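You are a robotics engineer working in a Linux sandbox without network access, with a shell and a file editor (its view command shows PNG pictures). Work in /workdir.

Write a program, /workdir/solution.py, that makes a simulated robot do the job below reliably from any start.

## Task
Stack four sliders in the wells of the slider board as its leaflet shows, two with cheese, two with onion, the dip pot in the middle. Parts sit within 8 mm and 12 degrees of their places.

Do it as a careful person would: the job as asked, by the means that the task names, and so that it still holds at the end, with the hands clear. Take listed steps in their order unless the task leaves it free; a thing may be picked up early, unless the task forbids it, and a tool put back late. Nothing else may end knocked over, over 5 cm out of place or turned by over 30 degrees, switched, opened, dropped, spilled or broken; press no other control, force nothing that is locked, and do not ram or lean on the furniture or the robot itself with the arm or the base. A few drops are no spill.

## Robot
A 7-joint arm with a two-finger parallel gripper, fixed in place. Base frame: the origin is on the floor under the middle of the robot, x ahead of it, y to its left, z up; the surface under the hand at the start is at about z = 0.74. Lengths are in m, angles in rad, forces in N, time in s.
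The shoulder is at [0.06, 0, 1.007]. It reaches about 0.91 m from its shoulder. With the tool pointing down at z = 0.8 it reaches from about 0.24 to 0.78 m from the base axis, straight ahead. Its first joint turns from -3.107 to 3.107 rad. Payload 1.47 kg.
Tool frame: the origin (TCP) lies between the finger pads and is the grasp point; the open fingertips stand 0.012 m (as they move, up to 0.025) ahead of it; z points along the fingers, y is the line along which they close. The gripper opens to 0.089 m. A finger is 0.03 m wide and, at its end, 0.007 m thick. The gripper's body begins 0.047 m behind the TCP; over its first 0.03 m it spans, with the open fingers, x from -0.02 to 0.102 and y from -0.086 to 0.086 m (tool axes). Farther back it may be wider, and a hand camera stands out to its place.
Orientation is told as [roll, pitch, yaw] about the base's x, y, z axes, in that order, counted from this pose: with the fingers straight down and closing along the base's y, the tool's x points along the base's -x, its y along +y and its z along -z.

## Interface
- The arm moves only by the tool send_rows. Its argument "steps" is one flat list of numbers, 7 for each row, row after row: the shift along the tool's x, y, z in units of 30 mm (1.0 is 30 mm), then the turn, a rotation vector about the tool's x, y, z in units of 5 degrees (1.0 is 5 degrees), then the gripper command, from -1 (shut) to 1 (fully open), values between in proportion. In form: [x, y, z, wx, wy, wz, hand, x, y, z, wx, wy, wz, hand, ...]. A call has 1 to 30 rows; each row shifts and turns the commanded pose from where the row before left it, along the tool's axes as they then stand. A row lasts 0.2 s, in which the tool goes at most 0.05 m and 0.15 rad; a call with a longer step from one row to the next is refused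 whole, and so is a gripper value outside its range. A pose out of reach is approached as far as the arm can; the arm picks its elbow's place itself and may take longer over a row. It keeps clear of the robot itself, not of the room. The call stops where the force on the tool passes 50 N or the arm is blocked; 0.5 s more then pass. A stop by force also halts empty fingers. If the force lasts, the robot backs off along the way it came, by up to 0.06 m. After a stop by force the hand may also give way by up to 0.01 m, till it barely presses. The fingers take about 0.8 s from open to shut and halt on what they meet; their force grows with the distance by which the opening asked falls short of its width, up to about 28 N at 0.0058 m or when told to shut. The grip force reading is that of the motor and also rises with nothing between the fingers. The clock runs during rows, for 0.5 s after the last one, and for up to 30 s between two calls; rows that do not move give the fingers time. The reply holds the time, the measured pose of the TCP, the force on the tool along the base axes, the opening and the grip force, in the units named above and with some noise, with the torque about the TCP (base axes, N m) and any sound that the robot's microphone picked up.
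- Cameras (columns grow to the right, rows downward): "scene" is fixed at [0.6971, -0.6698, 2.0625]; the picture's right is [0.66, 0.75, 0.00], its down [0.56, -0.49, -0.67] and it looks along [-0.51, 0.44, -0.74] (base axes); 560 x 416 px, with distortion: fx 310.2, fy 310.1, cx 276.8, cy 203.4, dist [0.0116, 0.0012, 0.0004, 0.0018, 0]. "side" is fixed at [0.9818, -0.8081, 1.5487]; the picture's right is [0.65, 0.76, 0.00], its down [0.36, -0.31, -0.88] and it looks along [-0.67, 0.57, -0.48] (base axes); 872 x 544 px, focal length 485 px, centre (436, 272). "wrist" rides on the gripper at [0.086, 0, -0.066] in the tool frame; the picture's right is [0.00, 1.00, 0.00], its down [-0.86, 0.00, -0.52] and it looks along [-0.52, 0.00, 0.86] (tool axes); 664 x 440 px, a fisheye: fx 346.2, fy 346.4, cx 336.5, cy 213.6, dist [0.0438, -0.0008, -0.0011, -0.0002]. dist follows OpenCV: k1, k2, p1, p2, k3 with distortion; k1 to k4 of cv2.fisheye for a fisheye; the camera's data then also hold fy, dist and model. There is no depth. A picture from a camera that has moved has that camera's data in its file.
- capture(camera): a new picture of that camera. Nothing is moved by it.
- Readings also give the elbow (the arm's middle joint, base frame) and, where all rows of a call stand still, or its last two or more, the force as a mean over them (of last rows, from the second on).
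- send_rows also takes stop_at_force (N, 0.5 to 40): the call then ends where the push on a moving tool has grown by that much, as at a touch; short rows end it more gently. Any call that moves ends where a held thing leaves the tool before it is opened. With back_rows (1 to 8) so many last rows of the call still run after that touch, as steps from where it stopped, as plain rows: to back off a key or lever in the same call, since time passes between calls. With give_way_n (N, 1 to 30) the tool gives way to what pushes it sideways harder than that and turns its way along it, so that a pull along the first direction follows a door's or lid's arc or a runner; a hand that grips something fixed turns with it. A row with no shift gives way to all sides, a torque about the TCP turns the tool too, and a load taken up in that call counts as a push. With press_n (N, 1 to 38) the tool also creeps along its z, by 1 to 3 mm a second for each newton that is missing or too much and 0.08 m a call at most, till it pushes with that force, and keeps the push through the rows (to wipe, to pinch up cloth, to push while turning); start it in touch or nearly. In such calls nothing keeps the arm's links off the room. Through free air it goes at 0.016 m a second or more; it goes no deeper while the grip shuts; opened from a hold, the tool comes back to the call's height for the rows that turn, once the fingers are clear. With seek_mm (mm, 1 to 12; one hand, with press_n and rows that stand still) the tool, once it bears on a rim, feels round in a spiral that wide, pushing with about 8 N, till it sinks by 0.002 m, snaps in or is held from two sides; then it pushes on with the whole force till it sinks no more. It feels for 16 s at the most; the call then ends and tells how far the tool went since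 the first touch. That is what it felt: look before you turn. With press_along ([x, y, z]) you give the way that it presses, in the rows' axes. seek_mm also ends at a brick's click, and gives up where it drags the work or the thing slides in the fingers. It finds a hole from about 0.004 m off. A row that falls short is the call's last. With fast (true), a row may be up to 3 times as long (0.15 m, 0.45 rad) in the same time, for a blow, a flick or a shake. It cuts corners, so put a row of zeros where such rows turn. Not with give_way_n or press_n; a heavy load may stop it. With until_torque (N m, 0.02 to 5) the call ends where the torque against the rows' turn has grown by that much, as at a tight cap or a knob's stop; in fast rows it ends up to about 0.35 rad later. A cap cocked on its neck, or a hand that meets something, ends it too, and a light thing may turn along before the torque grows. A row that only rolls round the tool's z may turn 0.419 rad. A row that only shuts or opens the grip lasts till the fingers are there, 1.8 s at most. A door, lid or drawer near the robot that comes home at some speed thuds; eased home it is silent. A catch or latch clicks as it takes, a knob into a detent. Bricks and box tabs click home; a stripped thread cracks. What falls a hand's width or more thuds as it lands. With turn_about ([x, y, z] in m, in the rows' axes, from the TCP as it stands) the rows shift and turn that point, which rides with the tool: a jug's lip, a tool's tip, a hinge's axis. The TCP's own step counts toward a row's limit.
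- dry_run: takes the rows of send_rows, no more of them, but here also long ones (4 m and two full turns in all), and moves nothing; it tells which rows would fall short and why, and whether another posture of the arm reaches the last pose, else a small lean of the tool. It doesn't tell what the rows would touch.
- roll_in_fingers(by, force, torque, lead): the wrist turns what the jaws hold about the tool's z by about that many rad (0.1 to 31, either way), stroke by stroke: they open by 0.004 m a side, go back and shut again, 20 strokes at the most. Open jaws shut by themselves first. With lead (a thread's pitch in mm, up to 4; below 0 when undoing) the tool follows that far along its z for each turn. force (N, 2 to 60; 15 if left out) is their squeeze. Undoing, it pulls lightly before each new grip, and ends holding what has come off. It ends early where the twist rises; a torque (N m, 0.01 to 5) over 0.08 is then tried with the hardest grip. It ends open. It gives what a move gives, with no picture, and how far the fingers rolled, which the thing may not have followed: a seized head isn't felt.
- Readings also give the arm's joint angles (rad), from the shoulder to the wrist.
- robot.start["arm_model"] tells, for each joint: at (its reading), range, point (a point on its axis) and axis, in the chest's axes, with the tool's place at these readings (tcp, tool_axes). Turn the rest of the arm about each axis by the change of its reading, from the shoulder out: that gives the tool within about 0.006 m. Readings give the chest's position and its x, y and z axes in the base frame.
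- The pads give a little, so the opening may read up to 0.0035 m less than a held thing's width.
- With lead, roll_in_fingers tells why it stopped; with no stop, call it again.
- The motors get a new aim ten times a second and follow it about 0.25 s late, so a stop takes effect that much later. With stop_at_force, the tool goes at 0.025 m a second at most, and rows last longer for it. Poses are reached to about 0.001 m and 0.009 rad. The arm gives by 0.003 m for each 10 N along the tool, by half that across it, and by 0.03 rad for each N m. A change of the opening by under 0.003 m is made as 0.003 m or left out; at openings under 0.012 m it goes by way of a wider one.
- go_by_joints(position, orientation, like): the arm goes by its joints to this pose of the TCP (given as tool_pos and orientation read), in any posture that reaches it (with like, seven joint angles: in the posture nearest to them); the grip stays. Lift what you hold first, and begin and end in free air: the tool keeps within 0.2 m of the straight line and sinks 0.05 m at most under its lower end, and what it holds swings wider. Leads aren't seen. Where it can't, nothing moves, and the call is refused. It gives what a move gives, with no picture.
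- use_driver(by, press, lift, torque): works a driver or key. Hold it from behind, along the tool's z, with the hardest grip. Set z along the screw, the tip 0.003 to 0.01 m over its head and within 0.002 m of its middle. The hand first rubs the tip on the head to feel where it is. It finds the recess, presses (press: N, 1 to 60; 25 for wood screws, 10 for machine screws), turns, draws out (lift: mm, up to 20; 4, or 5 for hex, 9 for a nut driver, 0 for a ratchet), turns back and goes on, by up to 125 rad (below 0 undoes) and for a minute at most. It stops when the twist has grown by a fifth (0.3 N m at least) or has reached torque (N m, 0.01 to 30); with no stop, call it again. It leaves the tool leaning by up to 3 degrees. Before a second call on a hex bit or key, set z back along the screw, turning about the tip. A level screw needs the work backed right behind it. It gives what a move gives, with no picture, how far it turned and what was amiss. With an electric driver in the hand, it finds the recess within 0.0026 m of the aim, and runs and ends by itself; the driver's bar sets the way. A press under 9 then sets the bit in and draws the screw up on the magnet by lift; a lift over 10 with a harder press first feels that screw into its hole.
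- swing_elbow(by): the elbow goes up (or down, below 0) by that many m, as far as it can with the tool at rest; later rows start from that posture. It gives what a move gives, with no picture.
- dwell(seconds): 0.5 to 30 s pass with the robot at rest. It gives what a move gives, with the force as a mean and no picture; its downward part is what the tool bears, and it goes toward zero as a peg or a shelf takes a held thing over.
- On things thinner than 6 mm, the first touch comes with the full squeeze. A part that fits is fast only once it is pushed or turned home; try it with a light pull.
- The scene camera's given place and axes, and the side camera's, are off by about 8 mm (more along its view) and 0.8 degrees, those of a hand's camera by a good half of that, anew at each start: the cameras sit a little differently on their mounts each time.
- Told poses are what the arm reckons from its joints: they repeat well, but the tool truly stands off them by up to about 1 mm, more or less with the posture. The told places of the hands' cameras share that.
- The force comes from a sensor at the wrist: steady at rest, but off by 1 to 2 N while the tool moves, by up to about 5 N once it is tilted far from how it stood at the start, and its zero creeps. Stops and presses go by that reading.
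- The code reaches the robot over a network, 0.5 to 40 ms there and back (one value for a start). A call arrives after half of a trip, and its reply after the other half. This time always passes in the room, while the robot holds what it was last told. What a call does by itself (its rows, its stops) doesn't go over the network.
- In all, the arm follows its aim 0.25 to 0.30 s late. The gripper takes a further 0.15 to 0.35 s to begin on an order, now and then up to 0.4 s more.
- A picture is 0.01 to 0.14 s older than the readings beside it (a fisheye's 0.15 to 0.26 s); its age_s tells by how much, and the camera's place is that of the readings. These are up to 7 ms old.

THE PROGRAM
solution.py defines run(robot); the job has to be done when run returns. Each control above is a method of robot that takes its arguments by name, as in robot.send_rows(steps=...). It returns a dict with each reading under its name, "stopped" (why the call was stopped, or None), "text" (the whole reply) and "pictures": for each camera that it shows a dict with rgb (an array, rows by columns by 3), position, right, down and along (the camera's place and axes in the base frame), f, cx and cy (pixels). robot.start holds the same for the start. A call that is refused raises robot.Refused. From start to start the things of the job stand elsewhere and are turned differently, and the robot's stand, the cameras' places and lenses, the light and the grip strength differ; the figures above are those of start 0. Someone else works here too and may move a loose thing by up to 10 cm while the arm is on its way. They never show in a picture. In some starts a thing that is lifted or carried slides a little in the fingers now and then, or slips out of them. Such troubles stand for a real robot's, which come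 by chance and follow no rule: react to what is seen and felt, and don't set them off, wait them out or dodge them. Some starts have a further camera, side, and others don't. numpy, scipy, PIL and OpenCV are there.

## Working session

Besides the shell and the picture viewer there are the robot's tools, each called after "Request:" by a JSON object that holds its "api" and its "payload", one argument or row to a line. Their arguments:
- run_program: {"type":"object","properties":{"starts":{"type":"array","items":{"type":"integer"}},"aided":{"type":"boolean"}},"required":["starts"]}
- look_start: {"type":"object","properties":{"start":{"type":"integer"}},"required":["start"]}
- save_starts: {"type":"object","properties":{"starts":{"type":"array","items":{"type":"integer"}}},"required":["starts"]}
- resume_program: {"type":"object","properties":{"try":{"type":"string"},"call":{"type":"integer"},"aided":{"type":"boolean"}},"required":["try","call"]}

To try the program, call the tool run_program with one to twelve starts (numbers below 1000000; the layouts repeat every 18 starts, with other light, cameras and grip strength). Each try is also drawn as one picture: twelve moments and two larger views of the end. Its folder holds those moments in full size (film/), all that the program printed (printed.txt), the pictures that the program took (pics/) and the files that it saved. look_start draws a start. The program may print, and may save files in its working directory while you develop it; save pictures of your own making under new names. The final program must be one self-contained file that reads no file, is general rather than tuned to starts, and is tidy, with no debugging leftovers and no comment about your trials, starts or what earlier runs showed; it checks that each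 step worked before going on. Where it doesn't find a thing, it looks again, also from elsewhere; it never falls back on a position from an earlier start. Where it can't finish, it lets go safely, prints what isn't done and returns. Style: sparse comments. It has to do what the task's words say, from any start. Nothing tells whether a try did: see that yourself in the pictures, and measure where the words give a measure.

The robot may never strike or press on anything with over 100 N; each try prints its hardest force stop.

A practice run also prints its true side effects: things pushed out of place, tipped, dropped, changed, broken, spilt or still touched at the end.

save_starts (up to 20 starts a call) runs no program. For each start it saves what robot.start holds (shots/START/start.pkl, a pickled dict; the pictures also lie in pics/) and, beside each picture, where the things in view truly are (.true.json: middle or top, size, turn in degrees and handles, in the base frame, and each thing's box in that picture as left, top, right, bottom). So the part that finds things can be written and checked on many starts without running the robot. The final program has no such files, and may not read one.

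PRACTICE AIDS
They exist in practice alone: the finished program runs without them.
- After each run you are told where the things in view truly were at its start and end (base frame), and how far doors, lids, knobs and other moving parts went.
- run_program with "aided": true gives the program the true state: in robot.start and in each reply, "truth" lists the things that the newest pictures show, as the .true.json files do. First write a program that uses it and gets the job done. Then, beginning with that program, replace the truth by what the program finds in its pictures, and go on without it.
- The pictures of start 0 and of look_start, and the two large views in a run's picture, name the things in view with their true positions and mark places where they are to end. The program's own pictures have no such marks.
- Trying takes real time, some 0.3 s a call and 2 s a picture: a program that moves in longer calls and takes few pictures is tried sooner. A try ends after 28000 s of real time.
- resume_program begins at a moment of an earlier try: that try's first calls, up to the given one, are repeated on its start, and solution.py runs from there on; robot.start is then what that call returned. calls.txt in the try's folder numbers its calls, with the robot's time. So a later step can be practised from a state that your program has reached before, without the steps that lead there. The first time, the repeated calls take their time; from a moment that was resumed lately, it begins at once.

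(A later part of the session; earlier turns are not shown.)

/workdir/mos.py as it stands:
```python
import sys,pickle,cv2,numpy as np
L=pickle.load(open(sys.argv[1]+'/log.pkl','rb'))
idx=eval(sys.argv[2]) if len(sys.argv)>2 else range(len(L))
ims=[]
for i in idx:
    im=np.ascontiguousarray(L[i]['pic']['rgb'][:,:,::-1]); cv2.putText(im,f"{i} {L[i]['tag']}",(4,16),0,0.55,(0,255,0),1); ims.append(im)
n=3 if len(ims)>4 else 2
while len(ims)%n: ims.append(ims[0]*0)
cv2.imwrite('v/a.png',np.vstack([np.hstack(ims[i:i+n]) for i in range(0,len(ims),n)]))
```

Request:
{"api": "run_program", "payload": {
  "starts": [0,1,2,3,4,5,6,7,8,9,10,12],
  "aided": true
}}

```text
start 0: the program ran to its end; ended at 35 s after 26 calls; force stops 0; side effects: none; picture: runs/006_start0/film.png
truly, at the start (base frame, m): slider board middle [0.455, 0.466, 0.748], turned -46.0 degrees; dip pot middle [0.524, 0.59, 0.755], turned -137.0 degrees; bun base middle [0.215, 0.48, 0.752], turned 138.0 degrees; grilled patty middle [0.417, 0.209, 0.751], turned 136.0 degrees; cheese square middle [0.477, 0.151, 0.751], turned -44.0 degrees; bun top middle [0.167, 0.568, 0.756], turned -107.0 degrees; bun base middle [0.271, 0.542, 0.752], turned -152.0 degrees; grilled patty middle [0.475, 0.269, 0.751], turned 171.0 degrees; cheese square middle [0.535, 0.21, 0.751], turned -38.0 degrees; bun top middle [0.247, 0.383, 0.752], turned 52.0 degrees; bun base middle [0.326, 0.604, 0.752], turned -82.0 degrees; grilled patty middle [0.344, 0.345, 0.747], turned -94.0 degrees; onion slice middle [0.593, 0.269, 0.752], turned -32.0 degrees; bun top middle [0.263, 0.66, 0.756], turned -122.0 degrees; bun base middle [0.381, 0.665, 0.752], turned -12.0 degrees; grilled patty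 middle [0.597, 0.381, 0.751], turned -51.0 degrees
truly, at the end (base frame, m): slider board middle [0.455, 0.466, 0.748], turned -46.0 degrees; dip pot middle [0.524, 0.59, 0.755], turned -137.0 degrees; bun base middle [0.215, 0.48, 0.752], turned 138.0 degrees; grilled patty middle [0.417, 0.209, 0.751], turned 136.0 degrees; cheese square middle [0.477, 0.151, 0.751], turned -44.0 degrees; bun top middle [0.167, 0.568, 0.756], turned -107.0 degrees; bun base middle [0.271, 0.542, 0.752], turned -152.0 degrees; grilled patty middle [0.475, 0.269, 0.751], turned 171.0 degrees; cheese square middle [0.535, 0.21, 0.751], turned -38.0 degrees; bun top middle [0.247, 0.383, 0.752], turned 52.0 degrees; bun base middle [0.326, 0.604, 0.752], turned -82.0 degrees; grilled patty middle [0.344, 0.345, 0.747], turned -94.0 degrees; onion slice middle [0.593, 0.269, 0.752], turned -32.0 degrees; bun top middle [0.263, 0.66, 0.756], turned -122.0 degrees; bun base middle [0.381, 0.665, 0.752], turned -12.0 degrees; grilled patty middle [0.597, 0.381, 0.751], turned -51.0 degrees
[1.051, -0.274, 0.262, 2.26, 0.119, 0.663, -0.086]
[0.775, -0.052, -0.305, 2.175, 0.314, 0.585, -0.623]
[0.85, -0.185, 0.016, 2.337, 0.009, 0.497, -0.003]
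[0.916, -0.054, 0.347, 2.175, -0.307, 0.581, 0.623]
[0.719, 0.302, 0.145, 2.131, -0.119, 0.279, 0.082]
[1.0, 0.393, -0.093, 1.754, 0.038, 0.995, 1.422]
[0.534, 0.408, 0.325, 1.756, -0.154, 1.0, -1.347]

start 1: the program ran to its end; ended at 34 s after 26 calls; force stops 0; side effects: none; picture: runs/006_start1/film.png
truly, at the start (base frame, m): slider board middle [0.261, 0.573, 0.748], turned -55.0 degrees; dip pot middle [0.128, 0.49, 0.755], turned -146.0 degrees; bun base middle [0.021, 0.586, 0.752], turned 133.0 degrees; grilled patty middle [0.235, 0.329, 0.751], turned -66.0 degrees; cheese square middle [0.307, 0.269, 0.751], turned -46.0 degrees; bun top middle [-0.036, 0.647, 0.756], turned 133.0 degrees; bun base middle [0.082, 0.643, 0.752], turned -157.0 degrees; grilled patty middle [0.309, 0.387, 0.751], turned 169.0 degrees; cheese square middle [0.367, 0.327, 0.751], turned -40.0 degrees; bun top middle [0.024, 0.704, 0.756], turned -177.0 degrees; bun base middle [0.142, 0.7, 0.752], turned -87.0 degrees; grilled patty middle [0.369, 0.445, 0.751], turned -156.0 degrees; onion slice middle [0.427, 0.384, 0.752], turned -34.0 degrees; bun top middle [0.085, 0.761, 0.756], turned -127.0 degrees; bun base middle [0.203, 0.757, 0.752], turned -17.0 degrees; grilled patty middle [0.363, 0.224, 0.747], turned -139.0 degrees
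truly, at the end (base frame, m): slider board middle [0.261, 0.573, 0.748], turned -55.0 degrees; dip pot middle [0.128, 0.49, 0.755], turned -146.0 degrees; bun base middle [0.021, 0.586, 0.752], turned 133.0 degrees; grilled patty middle [0.235, 0.329, 0.751], turned -66.0 degrees; cheese square middle [0.307, 0.269, 0.751], turned -46.0 degrees; bun top middle [-0.036, 0.647, 0.756], turned 133.0 degrees; bun base middle [0.082, 0.643, 0.752], turned -157.0 degrees; grilled patty middle [0.309, 0.387, 0.751], turned 169.0 degrees; cheese square middle [0.367, 0.327, 0.751], turned -40.0 degrees; bun top middle [0.024, 0.704, 0.756], turned -177.0 degrees; bun base middle [0.142, 0.7, 0.752], turned -87.0 degrees; grilled patty middle [0.369, 0.445, 0.751], turned -156.0 degrees; onion slice middle [0.427, 0.384, 0.752], turned -34.0 degrees; bun top middle [0.085, 0.761, 0.756], turned -127.0 degrees; bun base middle [0.203, 0.757, 0.752], turned -17.0 degrees; grilled patty middle [0.363, 0.224, 0.747], turned -139.0 degrees
[0.525, -0.286, 0.328, 2.267, 0.159, 0.658, -0.113]
[0.604, -0.063, 0.223, 2.183, 0.36, 0.593, -0.661]
[0.716, -0.225, 0.506, 2.344, 0.215, 0.511, -0.161]
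[0.675, -0.11, 0.944, 2.192, -0.182, 0.567, 0.532]
[0.569, 0.372, 0.653, 2.124, -0.602, 0.328, 0.438]
[0.878, 0.424, 0.475, 1.763, -0.229, 1.014, 1.599]
[0.408, 0.574, 0.939, 1.747, -0.522, 1.093, -1.107]

start 2: the program ran to its end; ended at 34 s after 26 calls; force stops 0; side effects: none; picture: runs/006_start2/film.png
truly, at the start (base frame, m): slider board middle [0.377, 0.546, 0.748], turned -45.0 degrees; dip pot middle [0.23, 0.405, 0.755], turned 24.0 degrees; bun base middle [0.112, 0.516, 0.752], turned 135.0 degrees; grilled patty middle [0.257, 0.316, 0.747], turned -12.0 degrees; cheese square middle [0.428, 0.26, 0.751], turned -49.0 degrees; bun top middle [0.053, 0.575, 0.756], turned 135.0 degrees; bun base middle [0.169, 0.452, 0.748], turned -127.0 degrees; grilled patty middle [0.436, 0.378, 0.751], turned 166.0 degrees; cheese square middle [0.491, 0.315, 0.751], turned -43.0 degrees; bun top middle [0.111, 0.634, 0.756], turned -175.0 degrees; bun base middle [0.229, 0.634, 0.752], turned -85.0 degrees; grilled patty middle [0.498, 0.432, 0.751], turned -159.0 degrees; onion slice middle [0.553, 0.369, 0.752], turned -37.0 degrees; bun top middle [0.169, 0.693, 0.756], turned -125.0 degrees; bun base middle [0.287, 0.693, 0.752], turned -15.0 degrees; grilled patty middle [0.561, 0.487, 0.751], turned -124.0 degrees
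truly, at the end (base frame, m): slider board middle [0.377, 0.546, 0.748], turned -45.0 degrees; dip pot middle [0.23, 0.405, 0.755], turned 24.0 degrees; bun base middle [0.112, 0.516, 0.752], turned 135.0 degrees; grilled patty middle [0.257, 0.316, 0.747], turned -12.0 degrees; cheese square middle [0.428, 0.26, 0.751], turned -49.0 degrees; bun top middle [0.053, 0.575, 0.756], turned 135.0 degrees; bun base middle [0.169, 0.452, 0.748], turned -127.0 degrees; grilled patty middle [0.436, 0.378, 0.751], turned 166.0 degrees; cheese square middle [0.491, 0.315, 0.751], turned -43.0 degrees; bun top middle [0.111, 0.634, 0.756], turned -175.0 degrees; bun base middle [0.229, 0.634, 0.752], turned -85.0 degrees; grilled patty middle [0.498, 0.432, 0.751], turned -159.0 degrees; onion slice middle [0.553, 0.369, 0.752], turned -37.0 degrees; bun top middle [0.169, 0.693, 0.756], turned -125.0 degrees; bun base middle [0.287, 0.693, 0.752], turned -15.0 degrees; grilled patty middle [0.561, 0.487, 0.751], turned -124.0 degrees
[0.696, -0.274, 0.244, 2.26, 0.113, 0.663, -0.084]
[0.62, 0.012, 0.038, 2.101, 0.321, 0.593, -0.614]
[0.752, -0.119, 0.288, 2.262, 0.066, 0.504, -0.047]
[0.859, 0.014, 0.574, 2.103, -0.335, 0.595, 0.623]
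[0.696, 0.379, 0.346, 2.044, -0.342, 0.316, 0.248]
[0.988, 0.463, 0.131, 1.651, -0.07, 1.031, 1.491]
[0.527, 0.529, 0.578, 1.641, -0.321, 1.068, -1.243]

start 3: the program ran to its end; ended at 34 s after 26 calls; force stops 0; side effects: none; picture: runs/006_start3/film.png
truly, at the start (base frame, m): slider board middle [0.332, 0.435, 0.748], turned -141.0 degrees; dip pot middle [0.157, 0.32, 0.755], turned -54.0 degrees; bun base middle [0.066, 0.419, 0.752], turned 133.0 degrees; grilled patty middle [0.512, 0.164, 0.747], turned 137.0 degrees; cheese square middle [0.379, 0.138, 0.751], turned -45.0 degrees; bun top middle [0.009, 0.48, 0.756], turned 133.0 degrees; bun base middle [0.127, 0.475, 0.752], turned -157.0 degrees; grilled patty middle [0.32, 0.192, 0.751], turned 143.0 degrees; cheese square middle [0.437, 0.197, 0.751], turned -39.0 degrees; bun top middle [0.07, 0.537, 0.756], turned -177.0 degrees; bun base middle [0.188, 0.531, 0.752], turned -87.0 degrees; grilled patty middle [0.253, 0.288, 0.747], turned -115.0 degrees; onion slice middle [0.496, 0.256, 0.752], turned -33.0 degrees; bun top middle [0.13, 0.593, 0.756], turned -127.0 degrees; bun base middle [0.248, 0.588, 0.752], turned -17.0 degrees; grilled patty middle [0.431, 0.3, 0.751], turned -53.0 degrees
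truly, at the end (base frame, m): slider board middle [0.332, 0.435, 0.748], turned -141.0 degrees; dip pot middle [0.157, 0.32, 0.755], turned -54.0 degrees; bun base middle [0.066, 0.419, 0.752], turned 133.0 degrees; grilled patty middle [0.512, 0.164, 0.747], turned 137.0 degrees; cheese square middle [0.379, 0.138, 0.751], turned -45.0 degrees; bun top middle [0.009, 0.48, 0.756], turned 133.0 degrees; bun base middle [0.127, 0.475, 0.752], turned -157.0 degrees; grilled patty middle [0.32, 0.192, 0.751], turned 143.0 degrees; cheese square middle [0.437, 0.197, 0.751], turned -39.0 degrees; bun top middle [0.07, 0.537, 0.756], turned -177.0 degrees; bun base middle [0.188, 0.531, 0.752], turned -87.0 degrees; grilled patty middle [0.253, 0.288, 0.747], turned -115.0 degrees; onion slice middle [0.496, 0.256, 0.752], turned -33.0 degrees; bun top middle [0.13, 0.593, 0.756], turned -127.0 degrees; bun base middle [0.248, 0.588, 0.752], turned -17.0 degrees; grilled patty middle [0.431, 0.3, 0.751], turned -53.0 degrees
[0.422, -0.274, 0.204, 2.267, 0.094, 0.654, -0.068]
[0.565, -0.347, -0.052, 2.456, 0.365, 0.627, -0.75]
[0.654, -0.572, 0.349, 2.621, 0.349, 0.592, -0.253]
[0.63, -0.525, 0.834, 2.457, 0.288, 0.616, 0.274]
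[0.314, 0.037, 0.688, 2.506, -0.096, 0.173, 0.077]
[0.45, 0.112, 0.639, 2.162, -0.084, 0.89, 1.525]
[0.202, 0.126, 0.764, 2.162, -0.112, 0.894, -1.374]

start 4: the program ran to its end; ended at 37 s after 26 calls; force stops 0; side effects: none; picture: runs/006_start4/film.png
truly, at the start (base frame, m): slider board middle [0.257, 0.51, 0.748], turned -53.0 degrees; dip pot middle [0.09, 0.418, 0.755], turned 88.0 degrees; bun base middle [0.059, 0.539, 0.752], turned 135.0 degrees; grilled patty middle [0.302, 0.319, 0.751], turned 131.0 degrees; cheese square middle [0.357, 0.256, 0.751], turned -49.0 degrees; bun top middle [-0.001, 0.598, 0.756], turned 135.0 degrees; bun base middle [0.117, 0.598, 0.752], turned -155.0 degrees; grilled patty middle [0.387, 0.64, 0.747], turned 146.0 degrees; cheese square middle [0.419, 0.31, 0.751], turned -43.0 degrees; bun top middle [0.057, 0.657, 0.756], turned -175.0 degrees; bun base middle [0.175, 0.657, 0.752], turned -85.0 degrees; grilled patty middle [0.426, 0.428, 0.751], turned -159.0 degrees; onion slice middle [0.482, 0.365, 0.752], turned -37.0 degrees; bun top middle [0.116, 0.716, 0.756], turned -125.0 degrees; bun base middle [0.234, 0.716, 0.752], turned -15.0 degrees; grilled patty middle [0.489, 0.483, 0.751], turned -124.0 degrees
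truly, at the end (base frame, m): slider board middle [0.257, 0.51, 0.748], turned -53.0 degrees; dip pot middle [0.09, 0.418, 0.755], turned 88.0 degrees; bun base middle [0.059, 0.539, 0.752], turned 135.0 degrees; grilled patty middle [0.302, 0.319, 0.751], turned 131.0 degrees; cheese square middle [0.357, 0.256, 0.751], turned -49.0 degrees; bun top middle [-0.001, 0.598, 0.756], turned 135.0 degrees; bun base middle [0.117, 0.598, 0.752], turned -155.0 degrees; grilled patty middle [0.387, 0.64, 0.747], turned 146.0 degrees; cheese square middle [0.419, 0.31, 0.751], turned -43.0 degrees; bun top middle [0.057, 0.657, 0.756], turned -175.0 degrees; bun base middle [0.175, 0.657, 0.752], turned -85.0 degrees; grilled patty middle [0.426, 0.428, 0.751], turned -159.0 degrees; onion slice middle [0.482, 0.365, 0.752], turned -37.0 degrees; bun top middle [0.116, 0.716, 0.756], turned -125.0 degrees; bun base middle [0.234, 0.716, 0.752], turned -15.0 degrees; grilled patty middle [0.489, 0.483, 0.751], turned -124.0 degrees
[1.332, -0.272, 0.161, 2.265, 0.073, 0.658, -0.051]
[1.141, -0.264, -0.386, 2.37, 0.202, 0.583, -0.6]
[1.178, -0.41, 0.024, 2.534, 0.021, 0.527, -0.014]
[1.152, -0.278, 0.492, 2.374, -0.14, 0.576, 0.557]
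[0.934, 0.127, 0.257, 2.382, -0.12, 0.202, 0.093]
[1.197, 0.194, 0.068, 2.032, -0.016, 0.916, 1.468]
[0.838, 0.202, 0.321, 2.035, -0.077, 0.916, -1.396]

start 5: the program ran to its end; ended at 35 s after 26 calls; force stops 0; side effects: none; picture: runs/006_start5/film.png
truly, at the start (base frame, m): slider board middle [0.371, 0.467, 0.748], turned -53.0 degrees; dip pot middle [0.286, 0.296, 0.755], turned 9.0 degrees; bun base middle [0.128, 0.462, 0.752], turned 134.0 degrees; grilled patty middle [0.356, 0.226, 0.751], turned 134.0 degrees; cheese square middle [0.414, 0.165, 0.751], turned -46.0 degrees; bun top middle [0.07, 0.522, 0.756], turned 134.0 degrees; bun base middle [0.194, 0.381, 0.748], turned -86.0 degrees; grilled patty middle [0.416, 0.283, 0.751], turned 169.0 degrees; cheese square middle [0.474, 0.222, 0.751], turned -40.0 degrees; bun top middle [0.129, 0.58, 0.756], turned -176.0 degrees; bun base middle [0.205, 0.536, 0.752], turned 44.0 degrees; grilled patty middle [0.476, 0.34, 0.751], turned -156.0 degrees; onion slice middle [0.534, 0.28, 0.752], turned -34.0 degrees; bun top middle [0.189, 0.637, 0.756], turned -126.0 degrees; bun base middle [0.307, 0.634, 0.752], turned -16.0 degrees; grilled patty middle [0.536, 0.398, 0.751], turned -121.0 degrees
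truly, at the end (base frame, m): slider board middle [0.371, 0.467, 0.748], turned -53.0 degrees; dip pot middle [0.286, 0.296, 0.755], turned 9.0 degrees; bun base middle [0.128, 0.462, 0.752], turned 134.0 degrees; grilled patty middle [0.356, 0.226, 0.751], turned 134.0 degrees; cheese square middle [0.414, 0.165, 0.751], turned -46.0 degrees; bun top middle [0.07, 0.522, 0.756], turned 134.0 degrees; bun base middle [0.194, 0.381, 0.748], turned -86.0 degrees; grilled patty middle [0.416, 0.283, 0.751], turned 169.0 degrees; cheese square middle [0.474, 0.222, 0.751], turned -40.0 degrees; bun top middle [0.129, 0.58, 0.756], turned -176.0 degrees; bun base middle [0.205, 0.536, 0.752], turned 44.0 degrees; grilled patty middle [0.476, 0.34, 0.751], turned -156.0 degrees; onion slice middle [0.534, 0.28, 0.752], turned -34.0 degrees; bun top middle [0.189, 0.637, 0.756], turned -126.0 degrees; bun base middle [0.307, 0.634, 0.752], turned -16.0 degrees; grilled patty middle [0.536, 0.398, 0.751], turned -121.0 degrees
[1.218, -0.274, 0.185, 2.267, 0.087, 0.654, -0.065]
[0.967, -0.218, -0.414, 2.33, 0.204, 0.574, -0.586]
[1.002, -0.354, -0.017, 2.491, -0.023, 0.517, 0.019]
[0.998, -0.216, 0.419, 2.327, -0.22, 0.581, 0.602]
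[0.768, 0.168, 0.206, 2.327, -0.113, 0.218, 0.082]
[1.058, 0.237, -0.017, 1.974, 0.002, 0.93, 1.45]
[0.67, 0.246, 0.276, 1.974, -0.086, 0.932, -1.388]

start 6: the program ran to its end; ended at 35 s after 26 calls; force stops 0; side effects: none; picture: runs/006_start6/film.png
truly, at the start (base frame, m): slider board middle [0.344, 0.529, 0.748], turned -56.0 degrees; dip pot middle [0.215, 0.383, 0.755], turned -48.0 degrees; bun base middle [0.174, 0.469, 0.748], turned -16.0 degrees; grilled patty middle [0.284, 0.346, 0.747], turned 12.0 degrees; cheese square middle [0.449, 0.251, 0.751], turned -43.0 degrees; bun top middle [0.043, 0.582, 0.756], turned 135.0 degrees; bun base middle [0.161, 0.58, 0.752], turned -155.0 degrees; grilled patty middle [0.445, 0.369, 0.751], turned 172.0 degrees; cheese square middle [0.506, 0.311, 0.751], turned -37.0 degrees; bun top middle [0.103, 0.64, 0.756], turned -175.0 degrees; bun base middle [0.416, 0.669, 0.748], turned 132.0 degrees; grilled patty middle [0.502, 0.429, 0.751], turned -153.0 degrees; onion slice middle [0.563, 0.372, 0.752], turned -31.0 degrees; bun top middle [0.162, 0.698, 0.756], turned -125.0 degrees; bun base middle [0.28, 0.696, 0.752], turned -15.0 degrees; grilled patty middle [0.558, 0.49, 0.751], turned -118.0 degrees
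truly, at the end (base frame, m): slider board middle [0.344, 0.529, 0.748], turned -56.0 degrees; dip pot middle [0.215, 0.383, 0.755], turned -48.0 degrees; bun base middle [0.174, 0.469, 0.748], turned -16.0 degrees; grilled patty middle [0.284, 0.346, 0.747], turned 12.0 degrees; cheese square middle [0.449, 0.251, 0.751], turned -43.0 degrees; bun top middle [0.043, 0.582, 0.756], turned 135.0 degrees; bun base middle [0.161, 0.58, 0.752], turned -155.0 degrees; grilled patty middle [0.445, 0.369, 0.751], turned 172.0 degrees; cheese square middle [0.506, 0.311, 0.751], turned -37.0 degrees; bun top middle [0.103, 0.64, 0.756], turned -175.0 degrees; bun base middle [0.416, 0.669, 0.748], turned 132.0 degrees; grilled patty middle [0.502, 0.429, 0.751], turned -153.0 degrees; onion slice middle [0.563, 0.372, 0.752], turned -31.0 degrees; bun top middle [0.162, 0.698, 0.756], turned -125.0 degrees; bun base middle [0.28, 0.696, 0.752], turned -15.0 degrees; grilled patty middle [0.558, 0.49, 0.751], turned -118.0 degrees
[0.627, -0.271, -0.07, 2.267, -0.03, 0.651, 0.023]
[0.812, -0.084, -0.138, 2.208, 0.316, 0.585, -0.63]
[0.955, -0.22, 0.122, 2.367, 0.052, 0.504, -0.038]
[0.984, -0.093, 0.494, 2.21, -0.267, 0.578, 0.602]
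[0.747, 0.286, 0.319, 2.175, -0.267, 0.264, 0.197]
[1.026, 0.363, 0.122, 1.799, -0.058, 0.983, 1.489]
[0.613, 0.401, 0.473, 1.792, -0.213, 1.004, -1.306]

start 7: the program ran to its end; ended at 37 s after 26 calls; force stops 0; side effects: none; picture: runs/006_start7/film.png
truly, at the start (base frame, m): slider board middle [0.373, 0.5, 0.748], turned -52.0 degrees; dip pot middle [0.289, 0.373, 0.755], turned 162.0 degrees; bun base middle [0.136, 0.493, 0.752], turned 135.0 degrees; grilled patty middle [0.181, 0.401, 0.747], turned -174.0 degrees; cheese square middle [0.43, 0.167, 0.751], turned -44.0 degrees; bun top middle [0.076, 0.552, 0.756], turned 135.0 degrees; bun base middle [0.194, 0.552, 0.752], turned -155.0 degrees; grilled patty middle [0.269, 0.28, 0.747], turned -144.0 degrees; cheese square middle [0.487, 0.227, 0.751], turned -38.0 degrees; bun top middle [0.135, 0.611, 0.756], turned -175.0 degrees; bun base middle [0.253, 0.611, 0.752], turned -85.0 degrees; grilled patty middle [0.353, 0.224, 0.751], turned -167.0 degrees; onion slice middle [0.544, 0.287, 0.752], turned -32.0 degrees; bun top middle [0.193, 0.67, 0.756], turned -125.0 degrees; bun base middle [0.311, 0.67, 0.752], turned -15.0 degrees; grilled patty middle [0.482, 0.358, 0.751], turned 168.0 degrees
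truly, at the end (base frame, m): slider board middle [0.373, 0.5, 0.748], turned -52.0 degrees; dip pot middle [0.289, 0.373, 0.755], turned 162.0 degrees; bun base middle [0.136, 0.493, 0.752], turned 135.0 degrees; grilled patty middle [0.181, 0.401, 0.747], turned -174.0 degrees; cheese square middle [0.43, 0.167, 0.751], turned -44.0 degrees; bun top middle [0.076, 0.552, 0.756], turned 135.0 degrees; bun base middle [0.194, 0.552, 0.752], turned -155.0 degrees; grilled patty middle [0.269, 0.28, 0.747], turned -144.0 degrees; cheese square middle [0.487, 0.227, 0.751], turned -38.0 degrees; bun top middle [0.135, 0.611, 0.756], turned -175.0 degrees; bun base middle [0.253, 0.611, 0.752], turned -85.0 degrees; grilled patty middle [0.353, 0.224, 0.751], turned -167.0 degrees; onion slice middle [0.544, 0.287, 0.752], turned -32.0 degrees; bun top middle [0.193, 0.67, 0.756], turned -125.0 degrees; bun base middle [0.311, 0.67, 0.752], turned -15.0 degrees; grilled patty middle [0.482, 0.358, 0.751], turned 168.0 degrees
[1.272, -0.276, 0.234, 2.265, 0.117, 0.656, -0.086]
[0.967, -0.122, -0.367, 2.244, 0.279, 0.576, -0.625]
[1.065, -0.251, -0.052, 2.396, -0.023, 0.51, 0.019]
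[1.096, -0.117, 0.325, 2.238, -0.279, 0.585, 0.62]
[0.833, 0.246, 0.171, 2.217, -0.136, 0.248, 0.099]
[1.14, 0.33, -0.082, 1.845, 0.035, 0.97, 1.429]
[0.733, 0.337, 0.25, 1.845, -0.101, 0.974, -1.381]

start 8: the program ran to its end; ended at 37 s after 26 calls; force stops 0; side effects: none; picture: runs/006_start8/film.png
truly, at the start (base frame, m): slider board middle [0.282, 0.598, 0.748], turned -47.0 degrees; dip pot middle [0.191, 0.501, 0.755], turned 54.0 degrees; bun base middle [0.014, 0.562, 0.752], turned 136.0 degrees; grilled patty middle [0.249, 0.339, 0.751], turned 135.0 degrees; cheese square middle [0.308, 0.28, 0.751], turned -45.0 degrees; bun top middle [-0.047, 0.621, 0.756], turned 136.0 degrees; bun base middle [0.071, 0.621, 0.752], turned -154.0 degrees; grilled patty middle [0.307, 0.398, 0.751], turned 170.0 degrees; cheese square middle [0.367, 0.338, 0.751], turned -39.0 degrees; bun top middle [0.011, 0.68, 0.756], turned -174.0 degrees; bun base middle [0.129, 0.681, 0.752], turned -84.0 degrees; grilled patty middle [0.353, 0.224, 0.747], turned 38.0 degrees; onion slice middle [0.425, 0.397, 0.752], turned -33.0 degrees; bun top middle [0.115, 0.471, 0.752], turned 154.0 degrees; bun base middle [0.187, 0.74, 0.752], turned -14.0 degrees; grilled patty middle [0.425, 0.515, 0.751], turned -120.0 degrees
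truly, at the end (base frame, m): slider board middle [0.282, 0.598, 0.748], turned -47.0 degrees; dip pot middle [0.191, 0.501, 0.755], turned 54.0 degrees; bun base middle [0.014, 0.562, 0.752], turned 136.0 degrees; grilled patty middle [0.249, 0.339, 0.751], turned 135.0 degrees; cheese square middle [0.308, 0.28, 0.751], turned -45.0 degrees; bun top middle [-0.047, 0.621, 0.756], turned 136.0 degrees; bun base middle [0.071, 0.621, 0.752], turned -154.0 degrees; grilled patty middle [0.307, 0.398, 0.751], turned 170.0 degrees; cheese square middle [0.367, 0.338, 0.751], turned -39.0 degrees; bun top middle [0.011, 0.68, 0.756], turned -174.0 degrees; bun base middle [0.129, 0.681, 0.752], turned -84.0 degrees; grilled patty middle [0.353, 0.224, 0.747], turned 38.0 degrees; onion slice middle [0.425, 0.397, 0.752], turned -33.0 degrees; bun top middle [0.115, 0.471, 0.752], turned 154.0 degrees; bun base middle [0.187, 0.74, 0.752], turned -14.0 degrees; grilled patty middle [0.425, 0.515, 0.751], turned -120.0 degrees
[0.77, -0.328, -0.597, 2.258, -0.314, 0.682, 0.229]
[1.328, 0.033, -0.494, 2.084, 0.337, 0.59, -0.613]
[1.431, -0.094, -0.215, 2.241, -0.037, 0.503, 0.024]
[1.538, 0.031, 0.059, 2.082, -0.321, 0.59, 0.609]
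[1.22, 0.375, -0.003, 2.023, 0.014, 0.309, -0.01]
[1.491, 0.501, -0.278, 1.607, 0.148, 1.056, 1.351]
[1.047, 0.483, 0.147, 1.62, -0.084, 1.038, -1.393]

start 9: the program ran to its end; ended at 35 s after 26 calls; force stops 0; side effects: none; picture: runs/006_start9/film.png
truly, at the start (base frame, m): slider board middle [0.451, 0.493, 0.748], turned 132.0 degrees; dip pot middle [0.274, 0.406, 0.755], turned -12.0 degrees; bun base middle [0.18, 0.45, 0.752], turned 136.0 degrees; grilled patty middle [0.48, 0.257, 0.751], turned 80.0 degrees; cheese square middle [0.497, 0.167, 0.751], turned -46.0 degrees; bun top middle [0.12, 0.509, 0.756], turned 136.0 degrees; bun base middle [0.238, 0.51, 0.752], turned -154.0 degrees; grilled patty middle [0.321, 0.331, 0.747], turned -175.0 degrees; cheese square middle [0.557, 0.225, 0.751], turned -40.0 degrees; bun top middle [0.178, 0.568, 0.756], turned -174.0 degrees; bun base middle [0.296, 0.569, 0.752], turned -84.0 degrees; grilled patty middle [0.559, 0.343, 0.751], turned -156.0 degrees; onion slice middle [0.617, 0.283, 0.752], turned -34.0 degrees; bun top middle [0.236, 0.628, 0.756], turned -124.0 degrees; bun base middle [0.354, 0.628, 0.752], turned -14.0 degrees; grilled patty middle [0.618, 0.401, 0.751], turned -121.0 degrees
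truly, at the end (base frame, m): slider board middle [0.451, 0.493, 0.748], turned 132.0 degrees; dip pot middle [0.274, 0.406, 0.755], turned -12.0 degrees; bun base middle [0.18, 0.45, 0.752], turned 136.0 degrees; grilled patty middle [0.48, 0.257, 0.751], turned 80.0 degrees; cheese square middle [0.497, 0.167, 0.751], turned -46.0 degrees; bun top middle [0.12, 0.509, 0.756], turned 136.0 degrees; bun base middle [0.238, 0.51, 0.752], turned -154.0 degrees; grilled patty middle [0.321, 0.331, 0.747], turned -175.0 degrees; cheese square middle [0.557, 0.225, 0.751], turned -40.0 degrees; bun top middle [0.178, 0.568, 0.756], turned -174.0 degrees; bun base middle [0.296, 0.569, 0.752], turned -84.0 degrees; grilled patty middle [0.559, 0.343, 0.751], turned -156.0 degrees; onion slice middle [0.617, 0.283, 0.752], turned -34.0 degrees; bun top middle [0.236, 0.628, 0.756], turned -124.0 degrees; bun base middle [0.354, 0.628, 0.752], turned -14.0 degrees; grilled patty middle [0.618, 0.401, 0.751], turned -121.0 degrees
[1.161, -0.274, 0.169, 2.269, 0.086, 0.651, -0.063]
[0.878, 0.007, -0.367, 2.107, 0.323, 0.597, -0.614]
[0.988, -0.119, -0.086, 2.267, -0.023, 0.508, 0.017]
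[1.096, 0.005, 0.194, 2.107, -0.323, 0.599, 0.618]
[0.857, 0.349, 0.044, 2.061, -0.042, 0.295, 0.031]
[1.131, 0.463, -0.215, 1.658, 0.113, 1.033, 1.377]
[0.679, 0.459, 0.206, 1.663, -0.105, 1.03, -1.377]

start 10: the program ran to its end; ended at 35 s after 26 calls; force stops 0; side effects: none; picture: runs/006_start10/film.png
truly, at the start (base frame, m): slider board middle [0.311, 0.562, 0.748], turned -52.0 degrees; dip pot middle [0.178, 0.496, 0.755], turned -59.0 degrees; bun base middle [0.108, 0.431, 0.748], turned 138.0 degrees; grilled patty middle [0.311, 0.321, 0.751], turned 137.0 degrees; cheese square middle [0.372, 0.264, 0.751], turned -43.0 degrees; bun top middle [-0.014, 0.578, 0.756], turned 136.0 degrees; bun base middle [0.067, 0.542, 0.752], turned -137.0 degrees; grilled patty middle [0.24, 0.409, 0.747], turned 81.0 degrees; cheese square middle [0.429, 0.324, 0.751], turned -37.0 degrees; bun top middle [0.044, 0.637, 0.756], turned -174.0 degrees; bun base middle [0.162, 0.638, 0.752], turned -84.0 degrees; grilled patty middle [0.407, 0.426, 0.751], turned -80.0 degrees; onion slice middle [0.485, 0.385, 0.752], turned -31.0 degrees; bun top middle [0.102, 0.696, 0.756], turned -124.0 degrees; bun base middle [0.22, 0.697, 0.752], turned -14.0 degrees; grilled patty middle [0.481, 0.503, 0.751], turned -118.0 degrees
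truly, at the end (base frame, m): slider board middle [0.311, 0.562, 0.748], turned -52.0 degrees; dip pot middle [0.178, 0.496, 0.755], turned -59.0 degrees; bun base middle [0.108, 0.431, 0.748], turned 138.0 degrees; grilled patty middle [0.311, 0.321, 0.751], turned 137.0 degrees; cheese square middle [0.372, 0.264, 0.751], turned -43.0 degrees; bun top middle [-0.014, 0.578, 0.756], turned 136.0 degrees; bun base middle [0.067, 0.542, 0.752], turned -137.0 degrees; grilled patty middle [0.24, 0.409, 0.747], turned 81.0 degrees; cheese square middle [0.429, 0.324, 0.751], turned -37.0 degrees; bun top middle [0.044, 0.637, 0.756], turned -174.0 degrees; bun base middle [0.162, 0.638, 0.752], turned -84.0 degrees; grilled patty middle [0.407, 0.426, 0.751], turned -80.0 degrees; onion slice middle [0.485, 0.385, 0.752], turned -31.0 degrees; bun top middle [0.102, 0.696, 0.756], turned -124.0 degrees; bun base middle [0.22, 0.697, 0.752], turned -14.0 degrees; grilled patty middle [0.481, 0.503, 0.751], turned -118.0 degrees
[0.93, -0.328, -0.6, 2.26, -0.305, 0.679, 0.222]
[1.424, -0.045, -0.663, 2.157, 0.281, 0.581, -0.595]
[1.532, -0.18, -0.374, 2.314, -0.136, 0.506, 0.101]
[1.599, -0.035, -0.049, 2.154, -0.339, 0.593, 0.641]
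[1.283, 0.314, -0.127, 2.115, 0.12, 0.278, -0.089]
[1.583, 0.443, -0.445, 1.724, 0.216, 1.021, 1.306]
[1.141, 0.408, -0.047, 1.728, 0.019, 1.004, -1.457]

start 12: the program ran to its end; ended at 35 s after 26 calls; force stops 0; side effects: none; picture: runs/006_start12/film.png
truly, at the start (base frame, m): slider board middle [0.308, 0.556, 0.748], turned -47.0 degrees; dip pot middle [0.252, 0.411, 0.755], turned 154.0 degrees; bun base middle [0.181, 0.47, 0.748], turned 168.0 degrees; grilled patty middle [0.323, 0.346, 0.751], turned 136.0 degrees; cheese square middle [0.384, 0.288, 0.751], turned -44.0 degrees; bun top middle [0.077, 0.589, 0.756], turned 42.0 degrees; bun base middle [0.152, 0.644, 0.752], turned -158.0 degrees; grilled patty middle [0.38, 0.406, 0.751], turned 171.0 degrees; cheese square middle [0.441, 0.348, 0.751], turned -38.0 degrees; bun top middle [0.072, 0.681, 0.756], turned 34.0 degrees; bun base middle [0.213, 0.7, 0.752], turned -88.0 degrees; grilled patty middle [0.438, 0.466, 0.751], turned -154.0 degrees; onion slice middle [0.498, 0.408, 0.752], turned -32.0 degrees; bun top middle [0.157, 0.762, 0.756], turned -128.0 degrees; bun base middle [0.275, 0.756, 0.752], turned -18.0 degrees; grilled patty middle [0.618, 0.402, 0.747], turned 124.0 degrees
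truly, at the end (base frame, m): slider board middle [0.308, 0.556, 0.748], turned -47.0 degrees; dip pot middle [0.252, 0.411, 0.755], turned 154.0 degrees; bun base middle [0.181, 0.47, 0.748], turned 168.0 degrees; grilled patty middle [0.323, 0.346, 0.751], turned 136.0 degrees; cheese square middle [0.384, 0.288, 0.751], turned -44.0 degrees; bun top middle [0.077, 0.589, 0.756], turned 42.0 degrees; bun base middle [0.152, 0.644, 0.752], turned -158.0 degrees; grilled patty middle [0.38, 0.406, 0.751], turned 171.0 degrees; cheese square middle [0.441, 0.348, 0.751], turned -38.0 degrees; bun top middle [0.072, 0.681, 0.756], turned 34.0 degrees; bun base middle [0.213, 0.7, 0.752], turned -88.0 degrees; grilled patty middle [0.438, 0.466, 0.751], turned -154.0 degrees; onion slice middle [0.498, 0.408, 0.752], turned -32.0 degrees; bun top middle [0.157, 0.762, 0.756], turned -128.0 degrees; bun base middle [0.275, 0.756, 0.752], turned -18.0 degrees; grilled patty middle [0.618, 0.402, 0.747], turned 124.0 degrees
[1.107, -0.278, 0.239, 2.265, 0.12, 0.656, -0.087]
[0.89, -0.056, -0.14, 2.178, 0.318, 0.586, -0.628]
[1.063, -0.19, 0.087, 2.339, 0.03, 0.503, -0.021]
[1.114, -0.061, 0.436, 2.178, -0.293, 0.585, 0.614]
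[0.867, 0.307, 0.276, 2.14, -0.255, 0.276, 0.19]
[1.178, 0.384, 0.031, 1.766, -0.016, 0.988, 1.457]
[0.709, 0.419, 0.45, 1.761, -0.211, 1.005, -1.306]
```

```bash
cd /workdir; python3 mos.py runs/006_start12 "range(1,13)"
```

```text
(no output)
```

View /workdir/v/a.png

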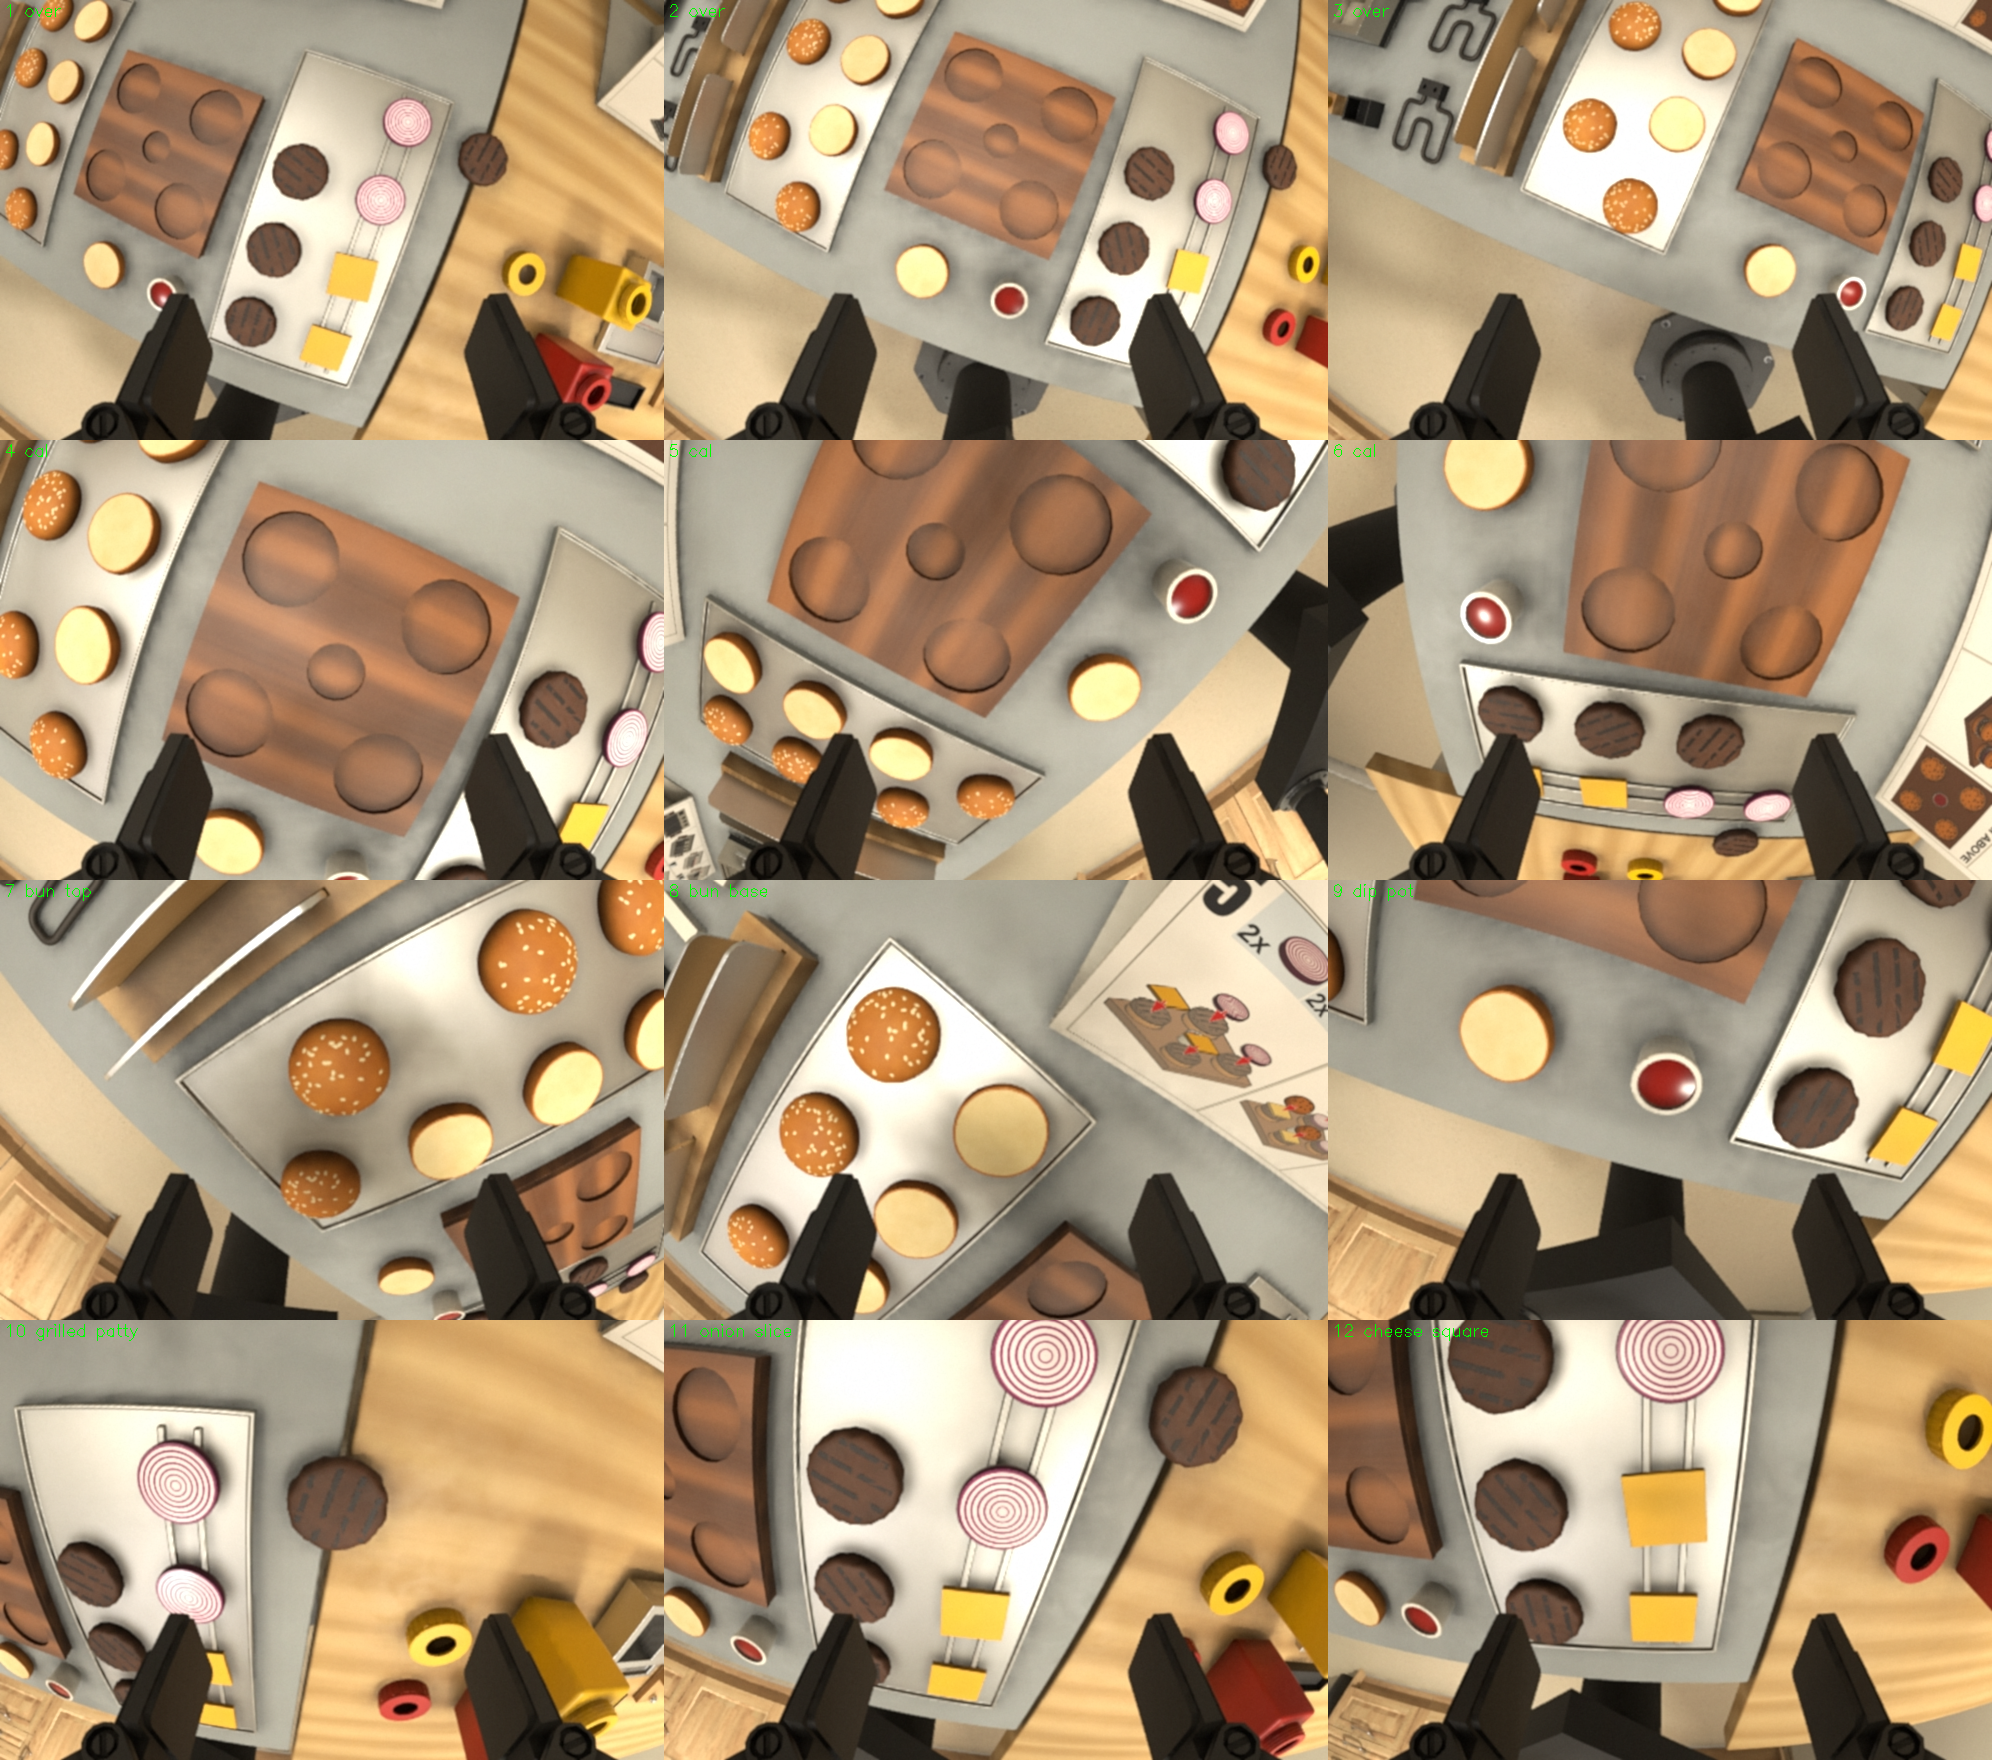

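```bash
cd /workdir; cat > /tmp/t.py <<'E'
import pickle,cv2,numpy as np
def project(c,P):
    d=(P-c['position'])@np.column_stack([c['right'],c['down'],c['along']])
    r=np.hypot(d[...,0],d[...,1]); t=np.arctan2(r,d[...,2]); k=c['dist']
    s=t*(1+t**2*(k[0]+t**2*(k[1]+t**2*(k[2]+t**2*k[3]))))/np.maximum(r,1e-9)
    return np.stack([c['cx']+c['f']*s*d[...,0],c['cy']+c['fy']*s*d[...,1]],-1)
rows=[]
for s in (3,7):
    L=pickle.load(open(f'runs/006_start{s}/log.pkl','rb'))
    b=L[0]['truth'][0]; a=np.radians(b['yaw']); ex=np.array([np.cos(a),np.sin(a),0]); ey=np.array([-ex[1],ex[0],0])
    g=(np.arange(600)-299.5)*0.0004
    P=np.array([*b['centre'][:2],0.757])+g[None,:,None]*ex-g[:,None,None]*ey
    ims=[]
    for l in L[4:7]:
        uv=project(l['pic'],P).astype(np.float32); im=cv2.remap(l['pic']['rgb'][:,:,::-1],uv[...,0],uv[...,1],cv2.INTER_CUBIC)
        cv2.rectangle(im,(75,75),(525,525),(0,255,0),1)
        for i in (-1,1):
            for j in (-1,1): cv2.circle(im,(int(300+i*137.5),int(300+j*137.5)),75,(0,255,0),1)
        cv2.circle(im,(300,300),48,(0,255,0),1)
        ims.append(im)
    rows.append(np.hstack(ims))
    for l in L[:3]:
        c=l['pic']; print(np.round(l['R'].T@(c['position']-l['p']),4), np.round(l['R'].T@c['along'],4), np.round(l['R'].T@c['right'],4),c['f'],c['cx'],c['cy'],c['dist'],c['age_s'])
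cv2.imwrite('v/a.png',np.vstack(rows))
E
python3 /tmp/t.py
```

```text
[ 0.0855 -0.0005 -0.0669] [-5.155e-01  3.000e-04  8.569e-01] [1.2e-03 1.0e+00 4.0e-04] 346.2 336.5 213.6 [ 0.0438 -0.0008 -0.0011 -0.0002] 0.207
[ 0.0862 -0.0009 -0.0668] [-5.167e-01  7.000e-04  8.561e-01] [1.700e-03 9.999e-01 1.000e-04] 346.2 336.5 213.6 [ 0.0438 -0.0008 -0.0011 -0.0002] 0.196
[ 0.086  -0.0009 -0.0668] [-0.5161  0.0018  0.8566] [ 8.0e-04  1.0e+00 -1.6e-03] 346.2 336.5 213.6 [ 0.0438 -0.0008 -0.0011 -0.0002] 0.217
[ 0.0864  0.0005 -0.0666] [-5.157e-01 -4.000e-04  8.568e-01] [0.e+00 1.e+00 4.e-04] 346.2 336.5 213.6 [ 0.0438 -0.0008 -0.0011 -0.0002] 0.191
[ 0.0864  0.0008 -0.0664] [-0.5165 -0.002   0.8563] [-1.0e-04  1.0e+00  2.4e-03] 346.2 336.5 213.6 [ 0.0438 -0.0008 -0.0011 -0.0002] 0.181
[ 0.0865  0.0008 -0.0665] [-0.5172 -0.0016  0.8559] [-9.0e-04  1.0e+00  1.3e-03] 346.2 336.5 213.6 [ 0.0438 -0.0008 -0.0011 -0.0002] 0.171
```

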